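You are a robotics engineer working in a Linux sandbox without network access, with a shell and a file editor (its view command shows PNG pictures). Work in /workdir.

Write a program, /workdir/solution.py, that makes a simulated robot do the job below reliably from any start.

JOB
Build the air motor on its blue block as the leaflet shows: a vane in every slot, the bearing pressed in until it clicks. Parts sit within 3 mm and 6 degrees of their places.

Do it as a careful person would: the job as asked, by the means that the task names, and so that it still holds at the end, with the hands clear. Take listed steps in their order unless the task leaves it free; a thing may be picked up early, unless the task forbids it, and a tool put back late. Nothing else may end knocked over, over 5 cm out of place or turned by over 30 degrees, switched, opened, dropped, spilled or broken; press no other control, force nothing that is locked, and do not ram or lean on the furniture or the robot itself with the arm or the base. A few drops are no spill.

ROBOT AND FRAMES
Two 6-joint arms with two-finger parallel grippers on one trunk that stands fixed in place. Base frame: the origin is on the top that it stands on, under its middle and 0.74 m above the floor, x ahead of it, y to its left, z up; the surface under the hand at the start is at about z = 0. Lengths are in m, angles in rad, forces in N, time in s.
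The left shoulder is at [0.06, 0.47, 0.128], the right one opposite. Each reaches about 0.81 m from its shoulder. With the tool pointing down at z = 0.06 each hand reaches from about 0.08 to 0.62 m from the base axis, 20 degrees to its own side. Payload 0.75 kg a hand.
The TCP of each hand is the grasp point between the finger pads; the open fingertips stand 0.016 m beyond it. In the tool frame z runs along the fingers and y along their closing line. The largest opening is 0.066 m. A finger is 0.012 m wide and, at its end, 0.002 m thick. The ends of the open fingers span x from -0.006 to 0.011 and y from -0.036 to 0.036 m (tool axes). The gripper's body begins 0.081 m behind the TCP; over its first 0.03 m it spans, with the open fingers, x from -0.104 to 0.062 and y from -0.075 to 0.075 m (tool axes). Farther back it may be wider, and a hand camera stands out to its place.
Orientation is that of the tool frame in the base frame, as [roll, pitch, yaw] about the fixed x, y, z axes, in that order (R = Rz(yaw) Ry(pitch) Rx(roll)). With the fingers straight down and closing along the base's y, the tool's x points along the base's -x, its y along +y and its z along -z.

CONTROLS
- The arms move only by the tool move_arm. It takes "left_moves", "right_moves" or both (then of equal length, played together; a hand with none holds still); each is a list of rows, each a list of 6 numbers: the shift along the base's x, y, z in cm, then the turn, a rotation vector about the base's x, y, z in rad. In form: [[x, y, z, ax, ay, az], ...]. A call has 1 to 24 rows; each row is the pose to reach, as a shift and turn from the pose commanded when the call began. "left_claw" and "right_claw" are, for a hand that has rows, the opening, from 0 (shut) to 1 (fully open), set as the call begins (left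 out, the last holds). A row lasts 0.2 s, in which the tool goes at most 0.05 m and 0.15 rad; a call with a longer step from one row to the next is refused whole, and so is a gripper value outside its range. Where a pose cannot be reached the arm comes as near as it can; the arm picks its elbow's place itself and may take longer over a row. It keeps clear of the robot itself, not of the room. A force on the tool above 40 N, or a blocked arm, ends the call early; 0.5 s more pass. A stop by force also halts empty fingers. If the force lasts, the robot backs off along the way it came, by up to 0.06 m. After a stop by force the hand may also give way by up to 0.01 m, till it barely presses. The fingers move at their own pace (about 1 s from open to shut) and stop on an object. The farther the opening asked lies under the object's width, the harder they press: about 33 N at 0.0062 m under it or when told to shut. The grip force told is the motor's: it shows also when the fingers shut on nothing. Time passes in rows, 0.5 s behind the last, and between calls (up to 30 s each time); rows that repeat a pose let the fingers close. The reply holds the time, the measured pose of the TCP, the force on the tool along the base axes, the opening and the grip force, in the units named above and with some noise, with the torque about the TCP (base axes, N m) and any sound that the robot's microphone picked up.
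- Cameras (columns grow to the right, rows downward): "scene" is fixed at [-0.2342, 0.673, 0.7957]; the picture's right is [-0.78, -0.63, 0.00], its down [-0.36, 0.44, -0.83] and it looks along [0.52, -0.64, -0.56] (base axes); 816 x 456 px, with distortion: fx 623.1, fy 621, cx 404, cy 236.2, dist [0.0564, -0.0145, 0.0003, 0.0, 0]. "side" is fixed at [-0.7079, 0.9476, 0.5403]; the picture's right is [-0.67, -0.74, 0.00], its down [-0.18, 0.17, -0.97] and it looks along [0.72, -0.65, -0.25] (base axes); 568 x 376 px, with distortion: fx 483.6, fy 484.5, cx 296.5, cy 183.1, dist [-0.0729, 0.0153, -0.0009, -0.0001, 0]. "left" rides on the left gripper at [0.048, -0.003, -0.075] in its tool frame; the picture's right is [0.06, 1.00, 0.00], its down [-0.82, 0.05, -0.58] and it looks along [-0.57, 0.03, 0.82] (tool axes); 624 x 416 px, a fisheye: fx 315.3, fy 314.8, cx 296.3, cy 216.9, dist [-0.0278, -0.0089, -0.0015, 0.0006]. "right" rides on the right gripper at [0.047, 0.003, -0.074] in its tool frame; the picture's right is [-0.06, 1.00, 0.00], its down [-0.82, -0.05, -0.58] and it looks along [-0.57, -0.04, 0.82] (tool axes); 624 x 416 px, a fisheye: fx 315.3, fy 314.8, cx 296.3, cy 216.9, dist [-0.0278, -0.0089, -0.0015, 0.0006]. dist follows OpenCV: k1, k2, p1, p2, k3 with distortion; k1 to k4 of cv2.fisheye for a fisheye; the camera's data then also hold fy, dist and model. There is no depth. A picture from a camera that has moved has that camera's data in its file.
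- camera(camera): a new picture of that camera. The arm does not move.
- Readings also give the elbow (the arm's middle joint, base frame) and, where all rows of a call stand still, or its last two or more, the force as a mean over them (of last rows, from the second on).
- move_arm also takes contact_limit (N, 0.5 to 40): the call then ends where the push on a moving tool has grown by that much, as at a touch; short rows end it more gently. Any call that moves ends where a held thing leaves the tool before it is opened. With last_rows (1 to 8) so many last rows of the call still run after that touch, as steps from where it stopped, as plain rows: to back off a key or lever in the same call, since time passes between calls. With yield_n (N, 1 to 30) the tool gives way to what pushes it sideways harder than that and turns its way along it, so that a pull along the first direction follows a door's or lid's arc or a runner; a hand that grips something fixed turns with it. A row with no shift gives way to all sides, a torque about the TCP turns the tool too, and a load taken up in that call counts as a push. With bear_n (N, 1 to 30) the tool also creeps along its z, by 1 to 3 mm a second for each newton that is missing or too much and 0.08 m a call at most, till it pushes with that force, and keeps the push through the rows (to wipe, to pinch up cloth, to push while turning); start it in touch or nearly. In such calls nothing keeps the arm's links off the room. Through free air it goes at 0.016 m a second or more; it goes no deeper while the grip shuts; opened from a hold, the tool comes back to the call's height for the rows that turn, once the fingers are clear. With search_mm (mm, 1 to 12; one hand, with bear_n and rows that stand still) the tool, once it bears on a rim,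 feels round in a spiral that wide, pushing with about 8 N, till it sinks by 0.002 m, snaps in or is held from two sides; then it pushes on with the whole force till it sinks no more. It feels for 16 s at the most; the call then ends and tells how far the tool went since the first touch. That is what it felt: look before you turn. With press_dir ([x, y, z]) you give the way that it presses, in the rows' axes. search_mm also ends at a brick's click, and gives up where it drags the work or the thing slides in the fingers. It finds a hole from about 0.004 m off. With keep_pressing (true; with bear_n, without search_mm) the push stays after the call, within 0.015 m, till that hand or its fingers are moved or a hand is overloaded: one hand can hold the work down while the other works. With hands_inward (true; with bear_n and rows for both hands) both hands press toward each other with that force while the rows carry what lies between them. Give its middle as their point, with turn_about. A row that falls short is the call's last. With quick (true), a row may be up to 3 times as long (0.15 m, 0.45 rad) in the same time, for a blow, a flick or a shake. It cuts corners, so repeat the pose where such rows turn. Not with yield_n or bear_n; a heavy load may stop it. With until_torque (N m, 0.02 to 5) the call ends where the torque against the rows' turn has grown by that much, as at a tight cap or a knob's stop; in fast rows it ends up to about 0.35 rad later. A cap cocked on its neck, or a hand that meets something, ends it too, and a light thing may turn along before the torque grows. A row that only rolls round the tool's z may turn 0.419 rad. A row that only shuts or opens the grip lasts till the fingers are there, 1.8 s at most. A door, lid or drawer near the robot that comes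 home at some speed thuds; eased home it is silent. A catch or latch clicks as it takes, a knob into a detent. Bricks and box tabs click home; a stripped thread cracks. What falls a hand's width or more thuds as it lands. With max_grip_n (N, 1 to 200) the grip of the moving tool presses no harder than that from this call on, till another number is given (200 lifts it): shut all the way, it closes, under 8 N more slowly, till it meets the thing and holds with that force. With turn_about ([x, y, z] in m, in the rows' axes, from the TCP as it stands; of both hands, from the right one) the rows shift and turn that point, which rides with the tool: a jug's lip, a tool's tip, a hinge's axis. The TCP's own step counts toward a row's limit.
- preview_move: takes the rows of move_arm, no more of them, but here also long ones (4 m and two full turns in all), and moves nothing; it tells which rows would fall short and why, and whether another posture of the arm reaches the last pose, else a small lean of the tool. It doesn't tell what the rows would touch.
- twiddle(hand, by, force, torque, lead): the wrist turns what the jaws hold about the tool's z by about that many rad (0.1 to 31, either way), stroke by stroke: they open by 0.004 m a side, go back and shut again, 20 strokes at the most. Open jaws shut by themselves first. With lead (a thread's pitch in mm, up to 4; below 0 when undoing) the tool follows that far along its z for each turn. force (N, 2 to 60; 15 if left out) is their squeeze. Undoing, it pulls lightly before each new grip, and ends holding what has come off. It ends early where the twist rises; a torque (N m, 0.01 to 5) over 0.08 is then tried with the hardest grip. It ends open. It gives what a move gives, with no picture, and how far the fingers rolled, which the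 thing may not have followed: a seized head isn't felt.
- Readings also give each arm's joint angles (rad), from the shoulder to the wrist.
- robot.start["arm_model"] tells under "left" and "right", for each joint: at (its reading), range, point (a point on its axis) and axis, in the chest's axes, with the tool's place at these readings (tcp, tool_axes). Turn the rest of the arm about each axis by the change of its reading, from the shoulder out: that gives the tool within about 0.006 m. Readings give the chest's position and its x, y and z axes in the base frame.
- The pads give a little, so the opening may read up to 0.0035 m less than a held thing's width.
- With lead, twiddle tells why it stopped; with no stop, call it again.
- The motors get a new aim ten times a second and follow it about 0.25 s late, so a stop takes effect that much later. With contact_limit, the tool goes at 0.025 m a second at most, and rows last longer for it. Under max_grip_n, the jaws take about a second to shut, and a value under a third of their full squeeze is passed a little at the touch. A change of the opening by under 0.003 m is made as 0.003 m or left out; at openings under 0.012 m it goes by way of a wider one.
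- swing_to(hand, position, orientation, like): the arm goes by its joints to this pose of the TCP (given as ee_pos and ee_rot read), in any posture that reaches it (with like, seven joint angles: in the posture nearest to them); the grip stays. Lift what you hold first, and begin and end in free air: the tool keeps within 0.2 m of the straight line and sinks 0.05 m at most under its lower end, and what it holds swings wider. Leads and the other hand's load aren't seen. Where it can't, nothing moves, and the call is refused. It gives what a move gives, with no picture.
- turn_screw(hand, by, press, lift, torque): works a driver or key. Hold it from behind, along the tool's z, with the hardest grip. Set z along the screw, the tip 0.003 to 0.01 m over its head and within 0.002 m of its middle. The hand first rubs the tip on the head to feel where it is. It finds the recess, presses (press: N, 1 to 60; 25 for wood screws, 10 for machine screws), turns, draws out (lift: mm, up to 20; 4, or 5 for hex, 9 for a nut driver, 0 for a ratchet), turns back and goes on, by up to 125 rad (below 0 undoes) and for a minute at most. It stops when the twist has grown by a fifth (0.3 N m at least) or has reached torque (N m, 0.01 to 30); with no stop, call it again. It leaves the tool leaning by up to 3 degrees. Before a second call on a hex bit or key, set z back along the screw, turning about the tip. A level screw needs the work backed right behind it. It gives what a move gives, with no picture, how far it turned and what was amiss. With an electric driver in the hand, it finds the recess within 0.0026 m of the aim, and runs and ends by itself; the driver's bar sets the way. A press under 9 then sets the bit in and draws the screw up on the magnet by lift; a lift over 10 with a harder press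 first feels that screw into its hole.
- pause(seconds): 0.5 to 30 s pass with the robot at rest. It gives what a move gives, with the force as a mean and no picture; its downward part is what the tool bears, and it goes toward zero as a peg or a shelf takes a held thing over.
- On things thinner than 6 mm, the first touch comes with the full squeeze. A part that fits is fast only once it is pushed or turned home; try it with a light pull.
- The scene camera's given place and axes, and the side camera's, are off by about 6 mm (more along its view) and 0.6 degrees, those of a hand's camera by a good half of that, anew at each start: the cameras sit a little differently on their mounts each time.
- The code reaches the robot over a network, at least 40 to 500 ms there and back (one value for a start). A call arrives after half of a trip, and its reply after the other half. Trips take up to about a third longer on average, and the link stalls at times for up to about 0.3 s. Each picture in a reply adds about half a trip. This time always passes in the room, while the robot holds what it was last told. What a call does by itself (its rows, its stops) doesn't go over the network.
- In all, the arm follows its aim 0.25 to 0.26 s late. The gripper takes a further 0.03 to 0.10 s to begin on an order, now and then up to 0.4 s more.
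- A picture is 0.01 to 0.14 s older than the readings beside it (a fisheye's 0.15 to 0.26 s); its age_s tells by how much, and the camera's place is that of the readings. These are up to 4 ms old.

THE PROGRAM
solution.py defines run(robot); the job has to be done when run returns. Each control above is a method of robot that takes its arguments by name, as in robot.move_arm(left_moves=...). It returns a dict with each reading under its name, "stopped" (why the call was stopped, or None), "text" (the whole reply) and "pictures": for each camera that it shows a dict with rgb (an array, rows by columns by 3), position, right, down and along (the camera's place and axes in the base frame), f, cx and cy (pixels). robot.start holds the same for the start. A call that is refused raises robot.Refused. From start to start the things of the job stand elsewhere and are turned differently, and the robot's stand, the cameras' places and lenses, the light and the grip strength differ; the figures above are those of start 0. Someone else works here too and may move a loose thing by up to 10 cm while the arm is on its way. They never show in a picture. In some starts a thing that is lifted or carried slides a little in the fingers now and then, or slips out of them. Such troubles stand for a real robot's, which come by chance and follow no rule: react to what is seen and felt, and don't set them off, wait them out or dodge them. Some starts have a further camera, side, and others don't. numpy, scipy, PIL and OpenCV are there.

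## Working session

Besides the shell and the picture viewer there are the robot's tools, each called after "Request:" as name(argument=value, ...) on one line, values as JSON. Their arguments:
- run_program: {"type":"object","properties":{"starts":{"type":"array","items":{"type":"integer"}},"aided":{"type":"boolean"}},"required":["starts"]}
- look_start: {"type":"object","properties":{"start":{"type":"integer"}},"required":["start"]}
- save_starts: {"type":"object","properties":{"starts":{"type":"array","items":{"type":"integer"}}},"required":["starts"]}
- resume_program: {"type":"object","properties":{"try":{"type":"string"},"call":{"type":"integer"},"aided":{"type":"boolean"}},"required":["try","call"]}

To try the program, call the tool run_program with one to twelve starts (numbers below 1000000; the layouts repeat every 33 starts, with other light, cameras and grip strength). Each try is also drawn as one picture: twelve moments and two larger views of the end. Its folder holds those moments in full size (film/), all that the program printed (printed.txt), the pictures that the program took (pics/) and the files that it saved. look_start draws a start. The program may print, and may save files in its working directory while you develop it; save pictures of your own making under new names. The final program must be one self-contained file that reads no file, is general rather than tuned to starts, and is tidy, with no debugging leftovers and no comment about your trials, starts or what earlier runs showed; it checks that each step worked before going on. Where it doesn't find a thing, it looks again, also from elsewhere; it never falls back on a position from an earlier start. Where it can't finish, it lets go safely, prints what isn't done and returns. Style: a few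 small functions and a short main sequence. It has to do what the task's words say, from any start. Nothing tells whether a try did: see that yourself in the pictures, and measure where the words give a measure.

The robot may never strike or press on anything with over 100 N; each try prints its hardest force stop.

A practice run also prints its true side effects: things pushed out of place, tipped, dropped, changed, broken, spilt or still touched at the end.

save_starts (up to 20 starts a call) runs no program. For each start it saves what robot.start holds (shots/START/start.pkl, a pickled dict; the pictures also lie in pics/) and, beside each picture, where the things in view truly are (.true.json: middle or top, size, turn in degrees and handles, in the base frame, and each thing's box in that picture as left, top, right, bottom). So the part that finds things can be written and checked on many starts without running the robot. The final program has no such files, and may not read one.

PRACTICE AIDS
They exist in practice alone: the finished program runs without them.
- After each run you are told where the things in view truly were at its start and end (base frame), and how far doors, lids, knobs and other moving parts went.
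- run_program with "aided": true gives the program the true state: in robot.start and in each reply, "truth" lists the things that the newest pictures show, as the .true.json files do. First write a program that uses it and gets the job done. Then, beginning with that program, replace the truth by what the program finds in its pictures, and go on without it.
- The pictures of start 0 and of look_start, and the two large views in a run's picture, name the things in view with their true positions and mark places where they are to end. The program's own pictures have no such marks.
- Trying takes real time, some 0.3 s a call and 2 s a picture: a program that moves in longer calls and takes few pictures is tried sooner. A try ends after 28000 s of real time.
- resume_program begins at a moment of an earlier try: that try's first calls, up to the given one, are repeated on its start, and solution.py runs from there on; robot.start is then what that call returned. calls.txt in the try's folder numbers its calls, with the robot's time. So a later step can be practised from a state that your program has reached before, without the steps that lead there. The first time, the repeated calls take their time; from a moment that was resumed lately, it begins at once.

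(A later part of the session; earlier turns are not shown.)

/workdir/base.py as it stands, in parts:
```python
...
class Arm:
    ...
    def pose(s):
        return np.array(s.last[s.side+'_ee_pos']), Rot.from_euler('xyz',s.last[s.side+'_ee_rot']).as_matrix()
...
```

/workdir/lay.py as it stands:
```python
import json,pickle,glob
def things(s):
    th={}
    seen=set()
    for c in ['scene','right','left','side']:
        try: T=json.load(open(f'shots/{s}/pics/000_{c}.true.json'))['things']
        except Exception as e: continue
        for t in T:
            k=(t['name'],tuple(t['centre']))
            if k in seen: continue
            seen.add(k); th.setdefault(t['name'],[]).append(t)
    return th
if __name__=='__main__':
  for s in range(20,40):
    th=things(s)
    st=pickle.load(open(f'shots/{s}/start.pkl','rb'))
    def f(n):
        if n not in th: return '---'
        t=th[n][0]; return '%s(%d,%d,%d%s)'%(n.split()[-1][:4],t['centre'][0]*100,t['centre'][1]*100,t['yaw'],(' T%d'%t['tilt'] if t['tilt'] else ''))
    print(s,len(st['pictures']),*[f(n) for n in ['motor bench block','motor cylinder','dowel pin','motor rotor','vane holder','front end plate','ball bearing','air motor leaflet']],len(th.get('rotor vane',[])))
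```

Request:
run_program(starts=[0], aided=true)

```text
start 0: the program ran to its end; ended at 48 s after 37 calls; force stops 0; side effects: none; picture: runs/004_start0/film.png
truly, at the start (base frame, m): motor bench block middle [0.304, -0.149, 0.017], turned 176.0 degrees; motor cylinder middle [0.36, -0.007, 0.023], turned 37.0 degrees; dowel pin middle [0.164, 0.082, 0.039], turned -120.0 degrees; motor rotor middle [0.117, -0.018, 0.042], turned -88.0 degrees; rotor vane middle [0.266, -0.291, 0.028], turned 23.0 degrees; rotor vane middle [0.279, -0.324, 0.028], turned 23.0 degrees; rotor vane middle [0.293, -0.357, 0.028], turned 23.0 degrees; rotor vane middle [0.307, -0.391, 0.028], turned 23.0 degrees; rotor vane middle [0.321, -0.424, 0.028], turned 23.0 degrees; rotor vane middle [0.335, -0.457, 0.028], turned 23.0 degrees; front end plate middle [0.127, -0.32, 0.006], turned 47.0 degrees; ball bearing middle [0.512, -0.399, 0.004], turned 157.0 degrees; vane holder middle [0.3, -0.374, 0.009], turned -67.0 degrees; fuse stand middle [0.275, 0.74, 0.007], turned 0.0 degrees; air motor leaflet middle [0.565, -0.068, 0.133], turned -88.0 degrees
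truly, at the end (base frame, m): motor bench block middle [0.304, -0.149, 0.017], turned 176.0 degrees; motor cylinder middle [0.36, -0.007, 0.023], turned 37.0 degrees; dowel pin middle [0.164, 0.082, 0.039], turned -120.0 degrees; motor rotor middle [0.117, -0.018, 0.042], turned -88.0 degrees; rotor vane middle [0.266, -0.291, 0.028], turned 23.0 degrees; rotor vane middle [0.279, -0.324, 0.028], turned 23.0 degrees; rotor vane middle [0.293, -0.357, 0.028], turned 23.0 degrees; rotor vane middle [0.307, -0.391, 0.028], turned 23.0 degrees; rotor vane middle [0.321, -0.424, 0.028], turned 23.0 degrees; rotor vane middle [0.335, -0.457, 0.028], turned 23.0 degrees; front end plate middle [0.127, -0.32, 0.006], turned 47.0 degrees; ball bearing middle [0.512, -0.399, 0.004], turned 157.0 degrees; vane holder middle [0.3, -0.374, 0.009], turned -67.0 degrees; air motor leaflet middle [0.565, -0.068, 0.133], turned -88.0 degrees; fuse stand middle [0.275, 0.74, 0.007], turned 0.0 degrees; handle pattern card middle [0.906, -0.26, 0.124], turned 90.0 degrees
right_grip_force', 'right_joint angles', 'right_elbow', "right joints allow a turn about the tool's z of", 'chest position', 'chest axes', 'truth', 'pictures']) dict_keys([])
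time_s: 2.4
left_ee_pos: [0.3953, 0.4696, 0.2045]
left_ee_rot: [3.14, -0.01, 3.136]
left_ft_force: [0.0, -0.8, -0.1]
left_mean force: [-0.73, -0.25, -0.81]
left_moment: [0.05, -0.25, 0.01]
left_gripper_width: 0.066
left_grip_force: 0.1
left_joint angles: [0.002, -0.07, 0.0, 1.731, -0.002, 1.491, -0.003]
left_elbow: [0.099, 0.4701, 0.4309]
right_ee_pos: [0.3298, -0.07, 0.2461]
right_ee_rot: [-3.136, 0.002, 3.14]
right_ft_force: [-10.7, -16.6, -11.4]
right_mean force: [-9.96, -15.33, -9.91]
right_moment: [0.32, -0.09, 0.05]
right_gripper_width: 0.066
right_grip_force: 0.2
right_joint angles: [0.979, 0.492, 0.0, 0.801, -0.005, 1.85, 0.979]
right_elbow: [0.168, -0.3089, 0.364]
right joints allow a turn about the tool's z of: [1.92, -4.014]
chest position: [0.0, -0.0, 0.1283]
chest axes: [[1.0, 0.0, 0.0], [0.0, 1.0, 0.0], [0.0, 0.0, 1.0]]
2.406798839569092 dict_keys(['stopped', 'text', 'time_s', 'left_ee_pos', 'left_ee_rot', 'left_ft_force', 'left_mean force', 'left_moment', 'left_gripper_width', 'left_grip_force', 'left_joint angles', 'left_elbow', 'right_ee_pos', 'right_ee_rot', 'right_ft_force', 'right_mean force', 'right_moment', 'right_gripper_width', 'right_grip_force', 'right_joint angles', 'right_elbow', "right joints allow a turn about the tool's z of", 'chest position', 'chest axes', 'truth', 'pictures', 'taken']) dict_keys(['right'])
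taken
[0.4179 0.0394 0.167 ]
[ 0.42   -0.0578  0.1567]
[ 0.4209 -0.1711  0.1771]
motor bench block [ 0.304 -0.149  0.017] [ 0.301  -0.1493  0.0777] [-3.141, 0.032, -2.211] [1.7, 2.4, 5.1] 13.9 12.740273475646973
motor cylinder [ 0.36  -0.007  0.023] [ 0.3592 -0.0091  0.0607] [-3.14, -0.025, -2.147] [-2.2, -4.4, -4.0] 19.0 16.57266902923584
motor rotor [ 0.117 -0.018  0.042] [ 0.1165 -0.0193  0.1174] [3.142, -0.003, -1.695] [1.4, 15.3, 1.9] 24.2 20.973194122314453
dowel pin [0.164 0.082 0.039] [0.1647 0.0809 0.0865] [-3.141, -0.021, -1.759] [2.8, 23.6, 3.5] 28.4 24.543766498565674
front end plate [ 0.127 -0.32   0.006] [ 0.1247 -0.3232  0.0436] [-3.141, 0.016, -1.988] [-1.0, 1.3, 6.2] 34.8 29.126227378845215
rotor vane [ 0.266 -0.291  0.028] [ 0.2684 -0.2892  0.0835] [3.138, 0.017, -2.429] [0.9, 1.9, 6.4] 40.0 32.9046106338501
ball bearing [ 0.512 -0.399  0.004] [ 0.513  -0.3995  0.0362] [-3.14, 0.014, -2.988] [2.4, 0.4, 4.6] 45.8 37.194486141204834
```

```bash
cd /workdir; ls runs/004_start0/pics/*right.png; cat > mont.py <<'E'
import sys,cv2,numpy as np
def mont(ims,out,cols=2,scale=1.0):
    ims=[cv2.resize(i,None,fx=scale,fy=scale,interpolation=cv2.INTER_CUBIC) for i in ims]
    h=max(i.shape[0] for i in ims); w=max(i.shape[1] for i in ims)
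    rows=(len(ims)+cols-1)//cols
    M=np.zeros((rows*h,cols*w,3),np.uint8)
    for k,i in enumerate(ims): M[k//cols*h:k//cols*h+i.shape[0],k%cols*w:k%cols*w+i.shape[1]]=i
    cv2.imwrite(out,M)
if __name__=='__main__':
    out,cols,scale=sys.argv[1],int(sys.argv[2]),float(sys.argv[3])
    ims=[]
    for f in sys.argv[4:]:
        i=cv2.imread(f); cv2.putText(i,f.split('/')[-1][:-4],(5,15),0,0.5,(0,255,255),1); ims.append(i)
    mont(ims,out,cols,scale)
E
python3 -c "
import cv2,glob
from mont import mont
f=sorted(glob.glob('runs/004_start0/pics/*right.png'))
mont([cv2.imread(x)[::-1,::-1] for x in f[1:5]],'v/a.png',2,1.4)
mont([cv2.imread(x)[:300,130:480] for x in f[5:]],'v/b.png',3,1.7)
"
```

```text
runs/004_start0/pics/000_right.png
runs/004_start0/pics/002_right.png
runs/004_start0/pics/004_right.png
runs/004_start0/pics/007_right.png
runs/004_start0/pics/009_right.png
runs/004_start0/pics/014_right.png
runs/004_start0/pics/019_right.png
runs/004_start0/pics/024_right.png
runs/004_start0/pics/029_right.png
runs/004_start0/pics/034_right.png
runs/004_start0/pics/039_right.png
runs/004_start0/pics/044_right.png
```

View /workdir/v/a.png

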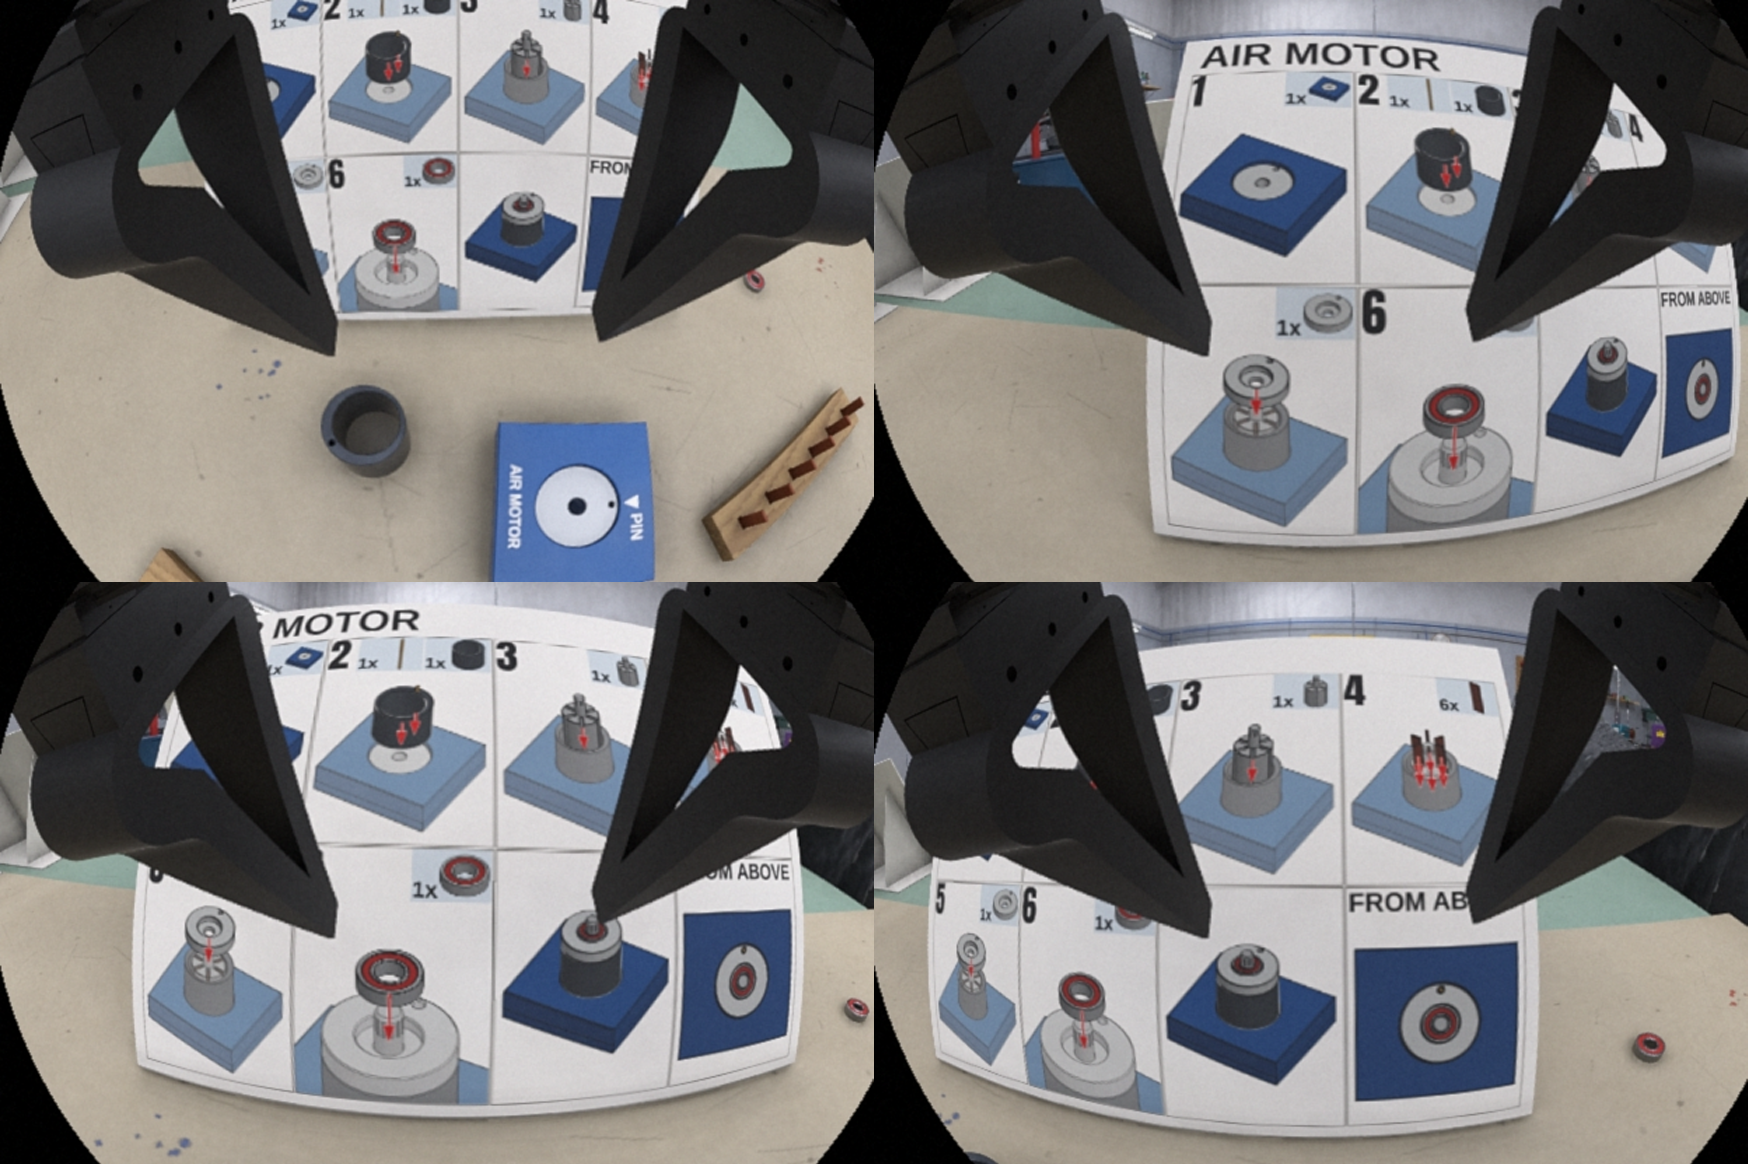

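View /workdir/v/b.png

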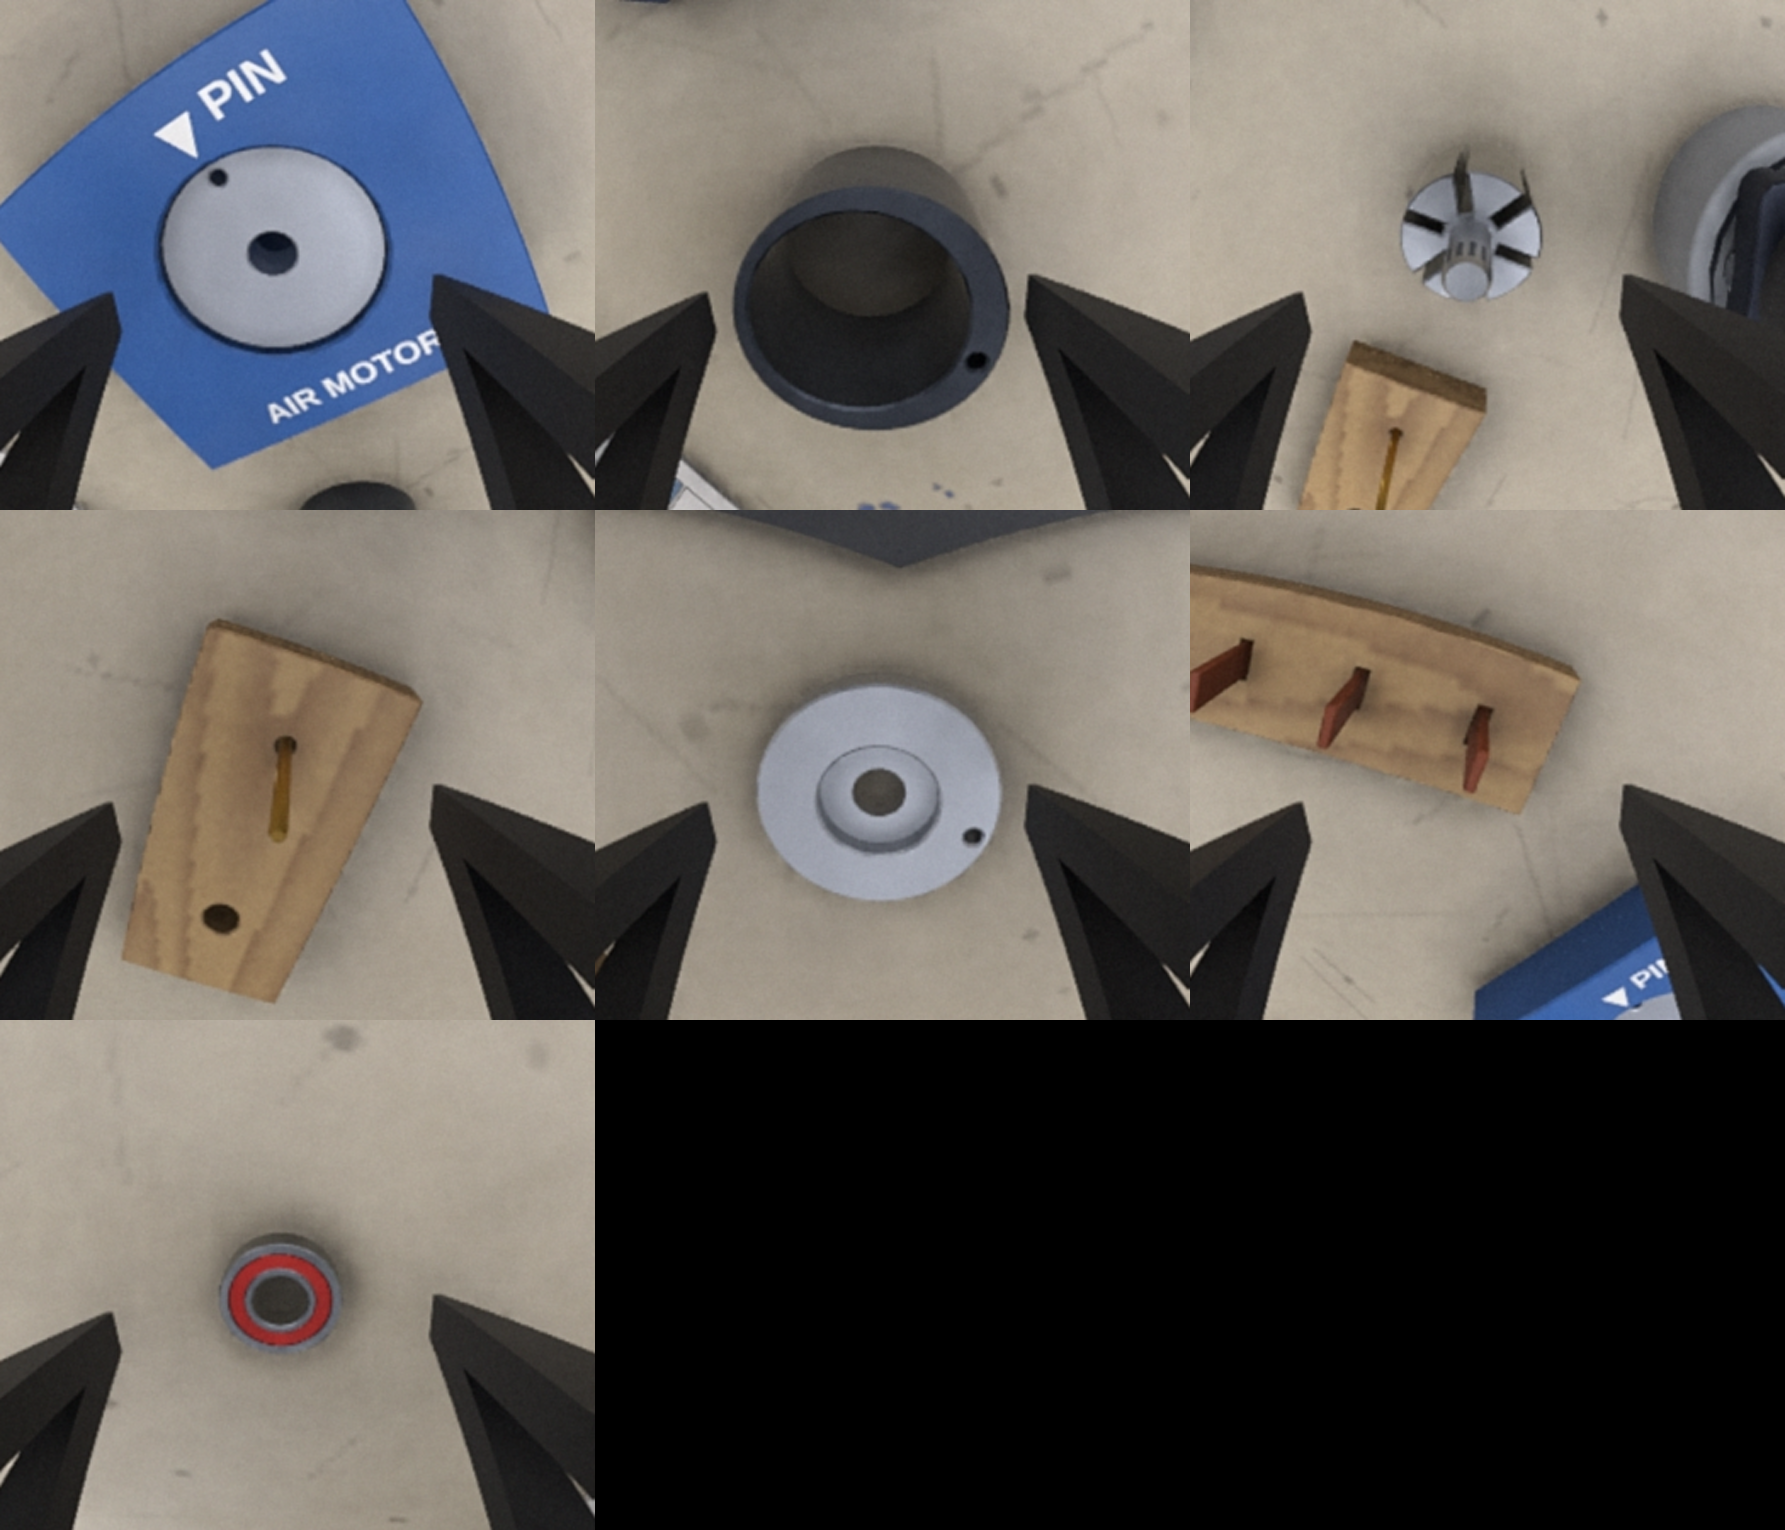

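```bash
cd /workdir; python3 - <<'E'
from lay import things
import numpy as np
for s in range(33):
    th=things(s)
    def d(c): return '%2d/%2d'%(100*np.hypot(c[0]-.06,c[1]-.47),100*np.hypot(c[0]-.06,c[1]+.47))
    v=th['rotor vane']
    print('%2d'%s,*[n.split()[-1][:3]+' '+d(th[n][0]['centre']) for n in ['motor bench block','motor cylinder','dowel pin','motor rotor','front end plate','ball bearing']],'vane',d(v[0]['centre']),d(v[-1]['centre']))
E
cat base.py > solution.py; cat >> solution.py <<'E'
def run(robot):
    A=Arm(robot,'right')
    log=[]
    cmd=np.zeros(6)
    def mv(rows,tag,**kw):
        nonlocal cmd
        rows=np.array(rows,float)
        r=robot.move_arm(right_moves=[[float(x) for x in np.r_[a[:3]*100,a[3:]]] for a in rows],**kw)
        A.last=r; cmd=cmd+rows[-1]
        log.append((tag,cmd.copy(),{k:v for k,v in r.items() if k.startswith('right') or k in('time_s','stopped')}))
    p0,R0=A.pose()
    d=np.r_[np.array([0.304,-0.149,0.13])-p0,0,0,0]
    mv([d*i/8 for i in range(1,9)]+[d,d],'go')
    for i in range(3):
        mv([np.zeros(6)]*5,'wait')
    for ax in range(3):
        for sg,n in ((1,10),(-1,20),(1,10)):
            for i in range(n):
                e=np.zeros(6); e[ax]=sg*(0.001 if ax<2 else 0.002)
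                mv([e],'ax%d'%ax)
    for ax in range(3,6):
        for sg,n in ((1,5),(-1,10),(1,5)):
            for i in range(n):
                e=np.zeros(6); e[ax]=sg*0.01
                mv([e],'ax%d'%ax)
    pickle.dump(log,open('log.pkl','wb'))
    print(robot.preview_move(right_moves=[[20,15,0,0,0,0]])['text'])
    print(robot.preview_move(right_moves=[[10,10,0,0,0,0]])['text'])
E
```

```text
 0 blo 66/40 cyl 56/55 pin 40/56 rot 49/45 pla 79/16 bea 97/45 vane 78/27 96/27
 1 blo 46/49 cyl 62/43 pin 47/56 rot 33/65 pla 76/42 bea 74/22 vane 79/31 95/22
 2 blo 72/44 cyl 37/59 pin 37/68 rot 48/49 pla 86/29 bea 54/60 vane 56/41 74/30
 3 blo 49/49 cyl 30/63 pin 26/74 rot 44/63 pla 70/32 bea 61/43 vane 63/30 78/17
 4 blo 63/33 cyl 33/62 pin 25/68 rot 37/56 pla 50/49 bea 48/50 vane 56/37 74/19
 5 blo 52/53 cyl 58/36 pin 37/65 rot 50/45 pla 62/36 bea 70/37 vane 75/24 93/23
 6 blo 58/36 cyl 46/53 pin 34/64 rot 39/68 pla 68/48 bea 92/38 vane 78/30 96/28
 7 blo 72/43 cyl 43/53 pin 36/67 rot 56/41 pla 92/35 bea 97/25 vane 66/29 84/14
 8 blo 60/44 cyl 47/47 pin 41/65 rot 51/59 pla 79/19 bea 79/36 vane 73/33 89/21
 9 blo 66/45 cyl 37/56 pin 37/70 rot 25/70 pla 54/40 bea 101/22 vane 79/36 97/33
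10 blo 60/45 cyl 20/77 pin 46/56 rot 53/60 pla 93/24 bea 75/32 vane 63/32 81/17
11 blo 65/46 cyl 75/34 pin 36/69 rot 52/58 pla 86/28 bea 65/36 vane 74/23 91/16
12 blo 70/28 cyl 59/40 pin 57/54 rot 43/70 pla 76/43 bea 93/32 vane 85/24 101/17
13 blo 63/50 cyl 64/37 pin 54/61 rot 73/24 pla 96/22 bea 73/35 vane 74/40 91/31
14 blo 58/40 cyl 45/51 pin 44/62 rot 50/64 pla 76/34 bea 74/29 vane 68/29 85/14
15 blo 57/60 cyl 18/76 pin 37/69 rot 54/46 pla 63/30 bea 73/40 vane 68/35 85/22
16 blo 42/59 cyl 54/68 pin 32/72 rot 51/60 pla 63/42 bea 51/43 vane 57/36 74/23
17 blo 47/54 cyl 66/38 pin 29/70 rot 37/56 pla 46/48 bea 83/18 vane 59/38 76/20
18 blo 58/48 cyl 31/65 pin 45/71 rot 44/54 pla 78/37 bea 62/32 vane 75/29 93/22
19 blo 50/69 cyl 71/38 pin 26/70 rot 40/63 pla 41/53 bea 83/44 vane 51/43 69/29
20 blo 77/37 cyl 46/63 pin 34/69 rot 48/46 pla 57/54 bea 81/23 vane 62/34 77/16
21 blo 61/46 cyl 48/48 pin 37/70 rot 39/54 pla 101/18 bea 78/32 vane 69/26 86/15
22 blo 57/39 cyl 74/20 pin 55/51 rot 47/70 pla 95/32 bea 105/24 vane 70/33 85/17
23 blo 47/56 cyl 52/66 pin 29/68 rot 38/68 pla 87/39 bea 62/56 vane 61/42 78/27
24 blo 62/45 cyl 43/56 pin 29/68 rot 46/49 pla 91/29 bea 58/35 vane 57/39 75/23
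25 blo 50/54 cyl 72/33 pin 34/70 rot 32/63 pla 90/14 bea 92/30 vane 59/34 77/19
26 blo 45/49 cyl 55/50 pin 43/71 rot 33/62 pla 51/66 bea 75/36 vane 69/26 87/14
27 blo 49/59 cyl 47/50 pin 30/71 rot 30/63 pla 61/40 bea 49/45 vane 69/25 86/17
28 blo 50/47 cyl 31/62 pin 33/74 rot 42/68 pla 53/56 bea 83/32 vane 63/38 78/20
29 blo 45/51 cyl 53/62 pin 22/72 rot 29/64 pla 66/39 bea 85/27 vane 55/38 72/25
30 blo 41/55 cyl 54/53 pin 26/73 rot 49/65 pla 78/34 bea 55/59 vane 65/34 78/16
31 blo 63/36 cyl 88/31 pin 47/56 rot 49/62 pla 69/48 bea 79/33 vane 82/23 99/15
32 blo 76/39 cyl 66/51 pin 44/71 rot 46/50 pla 49/58 bea 63/40 vane 66/28 82/17
```

Request:
run_program(starts=[0])

```text
start 0: the program ran to its end; ended at 145 s after 186 calls; force stops 0; side effects: none; picture: runs/005_start0/film.png
truly, at the start (base frame, m): motor bench block middle [0.304, -0.149, 0.017], turned 176.0 degrees; motor cylinder middle [0.36, -0.007, 0.023], turned 37.0 degrees; dowel pin middle [0.164, 0.082, 0.039], turned -120.0 degrees; motor rotor middle [0.117, -0.018, 0.042], turned -88.0 degrees; rotor vane middle [0.266, -0.291, 0.028], turned 23.0 degrees; rotor vane middle [0.279, -0.324, 0.028], turned 23.0 degrees; rotor vane middle [0.293, -0.357, 0.028], turned 23.0 degrees; rotor vane middle [0.307, -0.391, 0.028], turned 23.0 degrees; rotor vane middle [0.321, -0.424, 0.028], turned 23.0 degrees; rotor vane middle [0.335, -0.457, 0.028], turned 23.0 degrees; front end plate middle [0.127, -0.32, 0.006], turned 47.0 degrees; ball bearing middle [0.512, -0.399, 0.004], turned 157.0 degrees; vane holder middle [0.3, -0.374, 0.009], turned -67.0 degrees; fuse stand middle [0.275, 0.74, 0.007], turned 0.0 degrees; air motor leaflet middle [0.565, -0.068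, 0.133], turned -88.0 degrees
truly, at the end (base frame, m): motor bench block middle [0.304, -0.149, 0.017], turned 176.0 degrees; motor cylinder middle [0.36, -0.007, 0.023], turned 37.0 degrees; dowel pin middle [0.164, 0.082, 0.039], turned -120.0 degrees; motor rotor middle [0.117, -0.018, 0.042], turned -88.0 degrees; rotor vane middle [0.266, -0.291, 0.028], turned 23.0 degrees; rotor vane middle [0.279, -0.324, 0.028], turned 23.0 degrees; rotor vane middle [0.293, -0.357, 0.028], turned 23.0 degrees; rotor vane middle [0.307, -0.391, 0.028], turned 23.0 degrees; rotor vane middle [0.321, -0.424, 0.028], turned 23.0 degrees; rotor vane middle [0.335, -0.457, 0.028], turned 23.0 degrees; front end plate middle [0.127, -0.32, 0.006], turned 47.0 degrees; ball bearing middle [0.512, -0.399, 0.004], turned 157.0 degrees; vane holder middle [0.3, -0.374, 0.009], turned -67.0 degrees; air motor leaflet middle [0.565, -0.068, 0.133], turned -88.0 degrees; rotor holder middle [0.183, 0.115, 0.01], turned -120.0 degrees; fuse stand middle [0.275, 0.74, 0.007], turned 0.0 degrees
right hand would fall short: row 1 (row 1: the arm is stretched; short by 0.078 m and 0.0 rad; no clear posture reaches the last pose from here)
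every row is in reach
```

```bash
cd /workdir; python3 -c "import matplotlib; print(matplotlib.__version__)"; cat > kin.py <<'E'
import numpy as np
from scipy.spatial.transform import Rotation as Rot
class Kin:
    def __init__(s,start,side):
        m=start['arm_model'][side]; k=[0,1,3,4,5,6]
        s.at=np.array(m['at'])[k]; s.range=np.array(m['range'])[k]
        c=np.array(start['chest position'])
        s.pt=np.array(m['point'])[k]+c; s.ax=np.array(m['axis'])[k]; s.ax/=np.linalg.norm(s.ax,axis=1)[:,None]
        s.tcp=np.array(m['tcp'])+c
        u,_,v=np.linalg.svd(np.array(m['tool_axes']).T); s.R=u@v
    def fk(s,q):
        R=np.eye(3); t=np.zeros(3); P=[];A=[]
        for i in range(6):
            p=R@s.pt[i]+t; a=R@s.ax[i]; P.append(p);A.append(a)
            Q=Rot.from_rotvec(a*(q[i]-s.at[i])).as_matrix()
            R=Q@R; t=Q@(t-p)+p
        x=R@s.tcp+t; P=np.array(P);A=np.array(A)
        J=np.vstack([np.cross(A,x-P).T,A.T])
        return x,R@s.R,J
    def ik(s,x,R,q):
        q=np.array(q,float)
        for i in range(30):
            x0,R0,J=s.fk(q); e=np.r_[x-x0,Rot.from_matrix(R@R0.T).as_rotvec()]
            q+=np.linalg.solve(J.T@J+1e-8*np.eye(6),J.T@e)
            if np.abs(e).max()<1e-7: break
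        return q
E
python3 - <<'E'
import pickle,numpy as np
from kin import *
np.set_printoptions(precision=1,suppress=True,linewidth=170)
st=pickle.load(open('shots/0/start.pkl','rb')); K=Kin(st,'right')
L=pickle.load(open('runs/005_start0/log.pkl','rb'))
p0=np.array(st['right_ee_pos']); R0=Rot.from_euler('xyz',st['right_ee_rot']).as_matrix()
for i,(tag,c,r) in enumerate(L):
    q=np.array(r['right_joint angles'])[[0,1,3,4,5,6]]
    p=np.array(r['right_ee_pos']); R=Rot.from_euler('xyz',r['right_ee_rot']).as_matrix()
    qc=K.ik(p0+c[:3],Rot.from_rotvec(c[3:]).as_matrix()@R0,q)
    qm=K.ik(p,R,q)
    if i<4 or (i<124 and i%2==1 and tag!='ax1') or (i>=124 and i%3==0): print(tag,(c[:3]-L[0][1][:3])*1e3,c[3:]*1e3,'p',(p-p0-L[0][1][:3])*1e3,'qc-qm',(qc-qm)*1e3,'F',np.array(r['right_ft_force']))
E
```

```text
go [0. 0. 0.] [0. 0. 0.] p [-2.4 -4.7 -2.7] qc-qm [  0.5  10.9 -24.7   3.8   9.   -0.4] F [-6.2 -9.  -2.4]
wait [0. 0. 0.] [0. 0. 0.] p [-2.4 -4.7 -2.7] qc-qm [  0.5  10.9 -24.7   3.8   9.   -0.4] F [-6.2 -9.2 -1.7]
wait [0. 0. 0.] [0. 0. 0.] p [-2.4 -4.7 -2.7] qc-qm [  0.5  10.9 -24.7   3.8   9.   -0.4] F [-7.4 -9.6 -1.4]
wait [0. 0. 0.] [0. 0. 0.] p [-2.4 -4.7 -2.7] qc-qm [  0.5  10.9 -24.7   3.8   9.   -0.4] F [ -7.  -10.4  -1.9]
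ax0 [2. 0. 0.] [0. 0. 0.] p [-2.4 -4.3 -2.1] qc-qm [ -4.2  16.1 -29.8   4.1  11.8  -5.3] F [-7.7 -9.3 -2.7]
ax0 [4. 0. 0.] [0. 0. 0.] p [-0.2 -2.7 -2. ] qc-qm [ -6.3  13.6 -26.1   4.5  13.3  -8.7] F [-7.9 -9.3 -3.9]
ax0 [6. 0. 0.] [0. 0. 0.] p [ 2.1 -2.4 -1.2] qc-qm [ -5.5  14.1 -24.    3.2  12.4  -7.5] F [-7.5 -9.  -2.9]
ax0 [8. 0. 0.] [0. 0. 0.] p [ 3.8 -2.6 -1.9] qc-qm [ -6.3  13.6 -25.7   4.4  13.1  -8.7] F [-8.1 -8.8 -2.5]
ax0 [10.  0.  0.] [0. 0. 0.] p [ 5.8 -2.4 -1.1] qc-qm [ -6.   14.9 -24.8   3.2  12.5  -8. ] F [ -7.9 -10.2  -3.3]
ax0 [8. 0. 0.] [0. 0. 0.] p [ 5.8 -2.5 -1.1] qc-qm [ -2.6  10.2 -18.2   4.5   8.9  -5. ] F [-6.7 -6.8 -2.8]
ax0 [6. 0. 0.] [0. 0. 0.] p [ 4.8 -2.1 -1.2] qc-qm [ -1.3   7.1 -14.2   4.5   8.   -2.5] F [0.6 0.9 2.3]
ax0 [4. 0. 0.] [0. 0. 0.] p [ 3.6 -1.6 -1.8] qc-qm [  0.3   3.  -10.4   2.9   7.1  -0.5] F [5.2 4.3 2.9]
ax0 [2. 0. 0.] [0. 0. 0.] p [ 1.  -1.5 -3.2] qc-qm [ -1.5  -0.2 -10.8   3.8   6.3  -2.5] F [5.3 6.3 3.5]
ax0 [0. 0. 0.] [0. 0. 0.] p [-0.7 -1.5 -4.8] qc-qm [ -1.4  -4.2 -10.8   4.8   7.3  -2.7] F [6.9 6.9 2.5]
ax0 [-2.  0.  0.] [0. 0. 0.] p [-2.  -1.1 -5.2] qc-qm [ 0.1 -7.7 -7.3  3.2  6.  -0.6] F [5.4 6.9 2. ]
ax0 [-4.  0.  0.] [0. 0. 0.] p [-4.8 -1.6 -7.9] qc-qm [ -1.2 -12.6 -10.    4.1   5.6  -2.2] F [ 8.  11.1  1.7]
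ax0 [-6.  0.  0.] [0. 0. 0.] p [-6.8 -1.2 -8.6] qc-qm [ -2.  -15.7  -8.2   4.5   4.7  -3. ] F [ 7.7 10.3  1. ]
ax0 [-8.  0.  0.] [0. 0. 0.] p [-9.1 -1.3 -9.6] qc-qm [ -2.7 -16.4 -10.7   5.    7.1  -3.9] F [ 9.2 10.8  1.7]
ax0 [-10.   0.   0.] [0. 0. 0.] p [-9.9 -1.8 -9.8] qc-qm [  0.2 -18.2  -9.1   5.6   6.4  -1.2] F [ 9.3 10.9  0.8]
ax0 [-8.  0.  0.] [0. 0. 0.] p [-10.   -1.8  -9.8] qc-qm [ -4.1 -14.2 -14.5   5.5   7.9  -5.4] F [ 3.5  5.1 -2.8]
ax0 [-6.  0.  0.] [0. 0. 0.] p [-9.7 -1.9 -9.8] qc-qm [ -7.3 -10.8 -19.3   5.5   9.3 -10.8] F [ 2.2  3.9 -2.9]
ax0 [-4.  0.  0.] [0. 0. 0.] p [-7.8 -3.1 -9.8] qc-qm [ -5.1  -6.5 -25.3   4.4  12.6  -7.1] F [-3.1 -3.2 -6.4]
ax0 [-2.  0.  0.] [0. 0. 0.] p [-5.7 -2.8 -7.5] qc-qm [ -4.6  -2.7 -22.5   2.8   9.8  -6.3] F [-3.  -4.8 -5.6]
ax0 [0. 0. 0.] [0. 0. 0.] p [-4.  -3.1 -6.7] qc-qm [ -5.2   0.7 -24.5   3.9  10.4  -7.3] F [-4.3 -5.1 -4.1]
ax2 [0. 0. 4.] [0. 0. 0.] p [-2.3 -3.2 -1.6] qc-qm [ -1.6   2.2 -22.6   4.   12.   -2.6] F [-6.3 -7.4 -3.8]
ax2 [0. 0. 8.] [0. 0. 0.] p [-2.6 -3.7 -0.4] qc-qm [ -1.2  -0.9 -27.9   3.4  16.2  -1.9] F [-2.8 -5.1 -5. ]
ax2 [ 0.  0. 12.] [0. 0. 0.] p [-2.6 -3.1  3.3] qc-qm [ -1.9  -4.1 -24.4   3.   13.2  -2.5] F [-3.8 -5.2 -4.6]
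ax2 [ 0.  0. 16.] [0. 0. 0.] p [-2.4 -2.7  6.1] qc-qm [ -2.3  -7.5 -23.7   3.4  13.7  -2.9] F [-2.7 -3.4 -6.7]
ax2 [ 0.  0. 20.] [0. 0. 0.] p [-2.4 -2.8  8.6] qc-qm [ -2.8  -9.1 -26.6   4.6  16.6  -3.6] F [-1.6 -3.5 -6.6]
ax2 [ 0.  0. 16.] [0. 0. 0.] p [-1.9 -1.8  8.9] qc-qm [ -2.5  -7.1 -14.7   3.    6.4  -3. ] F [2.5 2.6 0.5]
ax2 [ 0.  0. 12.] [0. 0. 0.] p [-1.2 -1.   7.3] qc-qm [ -3.2  -3.9 -10.8   4.7   7.   -4.2] F [5.7 7.3 2.1]
ax2 [0. 0. 8.] [0. 0. 0.] p [-0.7 -0.4  5.6] qc-qm [-2.8 -0.9 -7.1  4.1  6.  -3.7] F [5.1 6.4 3.7]
ax2 [0. 0. 4.] [0. 0. 0.] p [-0.5 -0.2  3.9] qc-qm [-2.3  2.9 -4.4  3.3  3.9 -3.1] F [3.2 3.7 4.8]
ax2 [0. 0. 0.] [0. 0. 0.] p [-0.8 -0.8  0. ] qc-qm [-2.3  5.5 -7.6  4.1  5.2 -3.4] F [3.2 3.5 4.4]
ax2 [ 0.  0. -4.] [0. 0. 0.] p [-1.  -0.6 -2. ] qc-qm [-2.9  9.5 -6.3  3.9  3.5 -4. ] F [2.2 2.3 5.5]
ax2 [ 0.  0. -8.] [0. 0. 0.] p [-0.7 -0.6 -5.2] qc-qm [-2.3  9.7 -3.9  3.9  0.8 -3.5] F [1.5 2.1 4.9]
ax2 [  0.   0. -12.] [0. 0. 0.] p [-0.7 -0.4 -8.5] qc-qm [-3.2  9.  -0.4  5.2 -3.5 -4.8] F [2.3 1.6 4.9]
ax2 [  0.   0. -16.] [0. 0. 0.] p [ -1.7  -0.8 -12.8] qc-qm [-4.  12.6 -6.6  3.9  0.6 -5.3] F [2.  2.6 5.3]
ax2 [  0.   0. -20.] [0. 0. 0.] p [ -1.5  -0.7 -16.6] qc-qm [-3.8 12.3 -5.5  3.9 -0.2 -5.1] F [0.7 1.7 5.4]
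ax2 [  0.   0. -16.] [0. 0. 0.] p [ -1.9  -1.6 -16.6] qc-qm [ -3.5   7.4 -12.6   4.6   6.1  -4. ] F [-2.8 -4.4 -0.9]
ax2 [  0.   0. -12.] [0. 0. 0.] p [ -3.2  -3.2 -16.3] qc-qm [ -4.    3.3 -19.9   5.2   6.6  -5.6] F [-5.  -6.8 -3.7]
ax2 [ 0.  0. -8.] [0. 0. 0.] p [ -3.   -3.1 -13.5] qc-qm [ -3.2  -0.5 -18.7   4.    5.8  -4.3] F [-4.9 -6.9 -4.8]
ax2 [ 0.  0. -4.] [0. 0. 0.] p [ -2.6  -2.1 -10.5] qc-qm [ -3.9  -4.5 -16.5   4.    7.6  -4.9] F [-5.1 -6.9 -4.8]
ax2 [0. 0. 0.] [0. 0. 0.] p [-2.7 -2.4 -8.8] qc-qm [ -3.8  -7.8 -19.8   4.2  10.7  -4.7] F [-3.8 -5.5 -5.6]
ax3 [0. 0. 0.] [30.  0.  0.] p [ -1.8  -0.4 -10.1] qc-qm [ -5.8 -18.1  -9.8   6.    7.4  -7.4] F [ 6.9 10.9  0.4]
ax3 [0. 0. 0.] [40.  0.  0.] p [-0.9 -1.5 -9.9] qc-qm [ -2.  -17.2 -10.2   5.3   6.4  -5.7] F [ 6.1  6.5 -1.5]
ax3 [0. 0. 0.] [10.  0.  0.] p [-2.1 -3.7 -6.6] qc-qm [  2.4  -1.7 -20.6  -1.9   8.3  -0.1] F [-4.6 -5.3 -3.9]
ax3 [0. 0. 0.] [-20.   0.   0.] p [-2.1 -3.1 -1.3] qc-qm [ -1.4   8.5 -16.6   3.8   4.7  -5.4] F [ -6.9 -10.1  -3.6]
ax3 [0. 0. 0.] [-50.   0.   0.] p [-2.3 -3.4 -1.2] qc-qm [ -0.6  12.2 -21.5   2.2   9.7  -4.2] F [ -7.7 -10.9  -3.8]
ax3 [0. 0. 0.] [-20.   0.   0.] p [-1.7  0.7 -2.3] qc-qm [ -8.8  -4.2  -2.2   9.1   0.6 -14.2] F [3.9 6.8 4.1]
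ax4 [0. 0. 0.] [-0. 10.  0.] p [-0.7 -0.1 -6.2] qc-qm [ -6.7 -11.4  -5.6  11.5   5.5 -12.8] F [6.3 8.8 2.6]
ax4 [0. 0. 0.] [-0. 40.  0.] p [-3.2 -3.3 -5.5] qc-qm [ -4.5   0.9 -20.5   6.7   6.3 -10.5] F [-5.6 -6.1 -5.1]
ax4 [0. 0. 0.] [-0. 30.  0.] p [-1.3 -1.6 -3.1] qc-qm [-0.5 -3.1 -6.6  0.7 -1.  -3.5] F [3.2 2.8 1.1]
ax4 [0. 0. 0.] [-0. -0.  0.] p [-0.7 -0.5 -7.2] qc-qm [ -0.2 -13.9  -5.5  -0.8   3.9  -5. ] F [6.9 8.  2.6]
ax4 [0. 0. 0.] [ -0. -30.   0.] p [-0.6 -0.5 -9.6] qc-qm [ -0.8 -22.   -2.6   0.7   0.2  -1.3] F [ 9.2 10.8  0.5]
ax4 [0. 0. 0.] [ -0. -40.   0.] p [ -1.   -1.3 -10.3] qc-qm [ -4.9 -18.1 -10.7  10.1   7.2  -6.7] F [5.  7.5 0.2]
ax4 [0. 0. 0.] [ -0. -10.   0.] p [-3.6 -2.3 -9.5] qc-qm [ -7.5  -7.  -23.5   7.9  13.6  -7.9] F [-4.  -3.8 -5.2]
ax5 [0. 0. 0.] [-0. -0. 20.] p [-2.6 -2.5 -5.5] qc-qm [ -3.   -3.5 -14.3   3.3   2.6  -3.7] F [-1.4 -2.2 -2.7]
ax5 [0. 0. 0.] [-0. -0. 50.] p [-2.5 -2.6 -5.5] qc-qm [ -2.5  -2.9 -15.2   2.9   3.7  -9.1] F [-1.  -1.2 -0.9]
ax5 [0. 0. 0.] [-0. -0. 20.] p [-2.3 -2.7 -5.5] qc-qm [ -2.9  -2.8 -15.3   5.    4.1  -0.1] F [-1.2 -1.  -1.7]
ax5 [0. 0. 0.] [ -0.  -0. -10.] p [-2.5 -2.6 -5.5] qc-qm [ -2.6  -3.5 -14.3   3.2   2.5   8.7] F [ 0.1  0.  -0.9]
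ax5 [0. 0. 0.] [ -0.  -0. -40.] p [-2.4 -2.7 -5.5] qc-qm [ -4.1  -3.1 -15.    7.    3.2  -0.1] F [-1.9 -2.7 -2.6]
ax5 [0. 0. 0.] [ -0.  -0. -30.] p [-2.6 -2.5 -5.5] qc-qm [ -3.3  -2.9 -15.2   4.1   3.8  -8.5] F [-0.7  0.  -1.3]
ax5 [0. 0. 0.] [-0. -0. -0.] p [-2.6 -2.5 -5.4] qc-qm [ -2.4  -3.  -14.8   2.2   3.2  -9.1] F [-1.2 -2.5 -2. ]Traceback (most recent call last):
  File "<string>", line 1, in <module>
    import matplotlib; print(matplotlib.__version__)
    ^^^^^^^^^^^^^^^^^
ModuleNotFoundError: No module named 'matplotlib'
```

```bash
cd /workdir; cat > plot.py <<'E'
import numpy as np,cv2
COL=[(255,0,0),(0,0,255),(0,150,0),(0,150,255),(200,0,200),(100,100,0)]
def plot(series,w=560,h=340,title='',line=True):
    im=np.full((h,w,3),255,np.uint8)
    X=np.concatenate([np.ravel(s[0]) for s in series]);Y=np.concatenate([np.ravel(s[1]) for s in series])
    x0,x1,y0,y1=X.min(),X.max()+1e-9,Y.min(),Y.max()+1e-9
    f=lambda x,y:(int(45+(x-x0)/(x1-x0)*(w-55)),int(h-22-(y-y0)/(y1-y0)*(h-42)))
    for t in np.linspace(0,1,5):
        a=f(x0,y0+t*(y1-y0)); cv2.line(im,a,(w,a[1]),(225,225,225)); cv2.putText(im,'%.3g'%(y0+t*(y1-y0)),(0,a[1]+4),0,0.38,(0,0,0))
        a=f(x0+t*(x1-x0),y0); cv2.line(im,a,(a[0],0),(225,225,225)); cv2.putText(im,'%.3g'%(x0+t*(x1-x0)),(a[0]-22,h-5),0,0.38,(0,0,0))
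    for k,(x,y) in enumerate(series):
        P=[f(a,b) for a,b in zip(x,y)]
        for i,p in enumerate(P):
            cv2.circle(im,p,2,COL[k%6],-1)
            if i and line: cv2.line(im,P[i-1],p,COL[k%6],1,cv2.LINE_AA)
    cv2.putText(im,title,(50,14),0,0.5,(0,0,0))
    return im
E
python3 - <<'E'
import pickle,numpy as np
from kin import *
from plot import plot
from mont import mont
np.set_printoptions(precision=1,suppress=True,linewidth=170)
st=pickle.load(open('shots/0/start.pkl','rb')); K=Kin(st,'right')
L=pickle.load(open('runs/005_start0/log.pkl','rb'))
p0=np.array(st['right_ee_pos']); R0=Rot.from_euler('xyz',st['right_ee_rot']).as_matrix()
QC=[];QM=[];QR=[]
for i,(tag,c,r) in enumerate(L):
    q=np.array(r['right_joint angles'])[[0,1,3,4,5,6]]
    p=np.array(r['right_ee_pos']); R=Rot.from_euler('xyz',r['right_ee_rot']).as_matrix()
    QC.append(K.ik(p0+c[:3],Rot.from_rotvec(c[3:]).as_matrix()@R0,q)); QM.append(K.ik(p,R,q)); QR.append(q)
QC,QM,QR=[np.array(a)*1e3 for a in (QC,QM,QR)]
mont([plot([(QC[:124,j]-QC[0,j],QM[:124,j]-QC[0,j]),(QC[124:,j]-QC[0,j],QM[124:,j]-QC[0,j])],title='j%d'%j) if j<3 else plot([(QC[:,j]-QC[0,j],QM[:,j]-QC[0,j])],title='j%d'%j) for j in range(6)],'v/a.png',3)
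print(np.unique(QR[:,0])); print(np.sort(QM[:60,0])); print((QR-QM).std(0),(QR-QM).mean(0))
E
```

```text
[906. 908. 909. 911. 913. 915. 916. 918. 920. 922. 923. 925. 927. 929. 930. 932. 934. 935. 937. 939. 941.]
[905.8 906.2 906.2 906.2 907.8 908.3 908.8 910.  910.6 911.1 913.  913.8 915.2 916.7 916.7 917.7 918.6 918.6 918.6 918.6 918.6 919.4 919.7 920.6 923.  923.1 924.  924.3
 924.9 925.1 925.7 925.7 927.3 927.6 928.2 928.3 929.5 929.6 929.8 930.5 931.  932.  932.2 932.4 933.  933.3 933.6 934.5 934.5 934.5 934.5 936.4 937.1 937.7 937.7 938.3
 938.9 939.1 939.1 939.2]
[0.8 0.8 0.9 0.8 1.  1. ] [ 0.2 -0.6 -0.8 -0.2  1.2  0.1]
```

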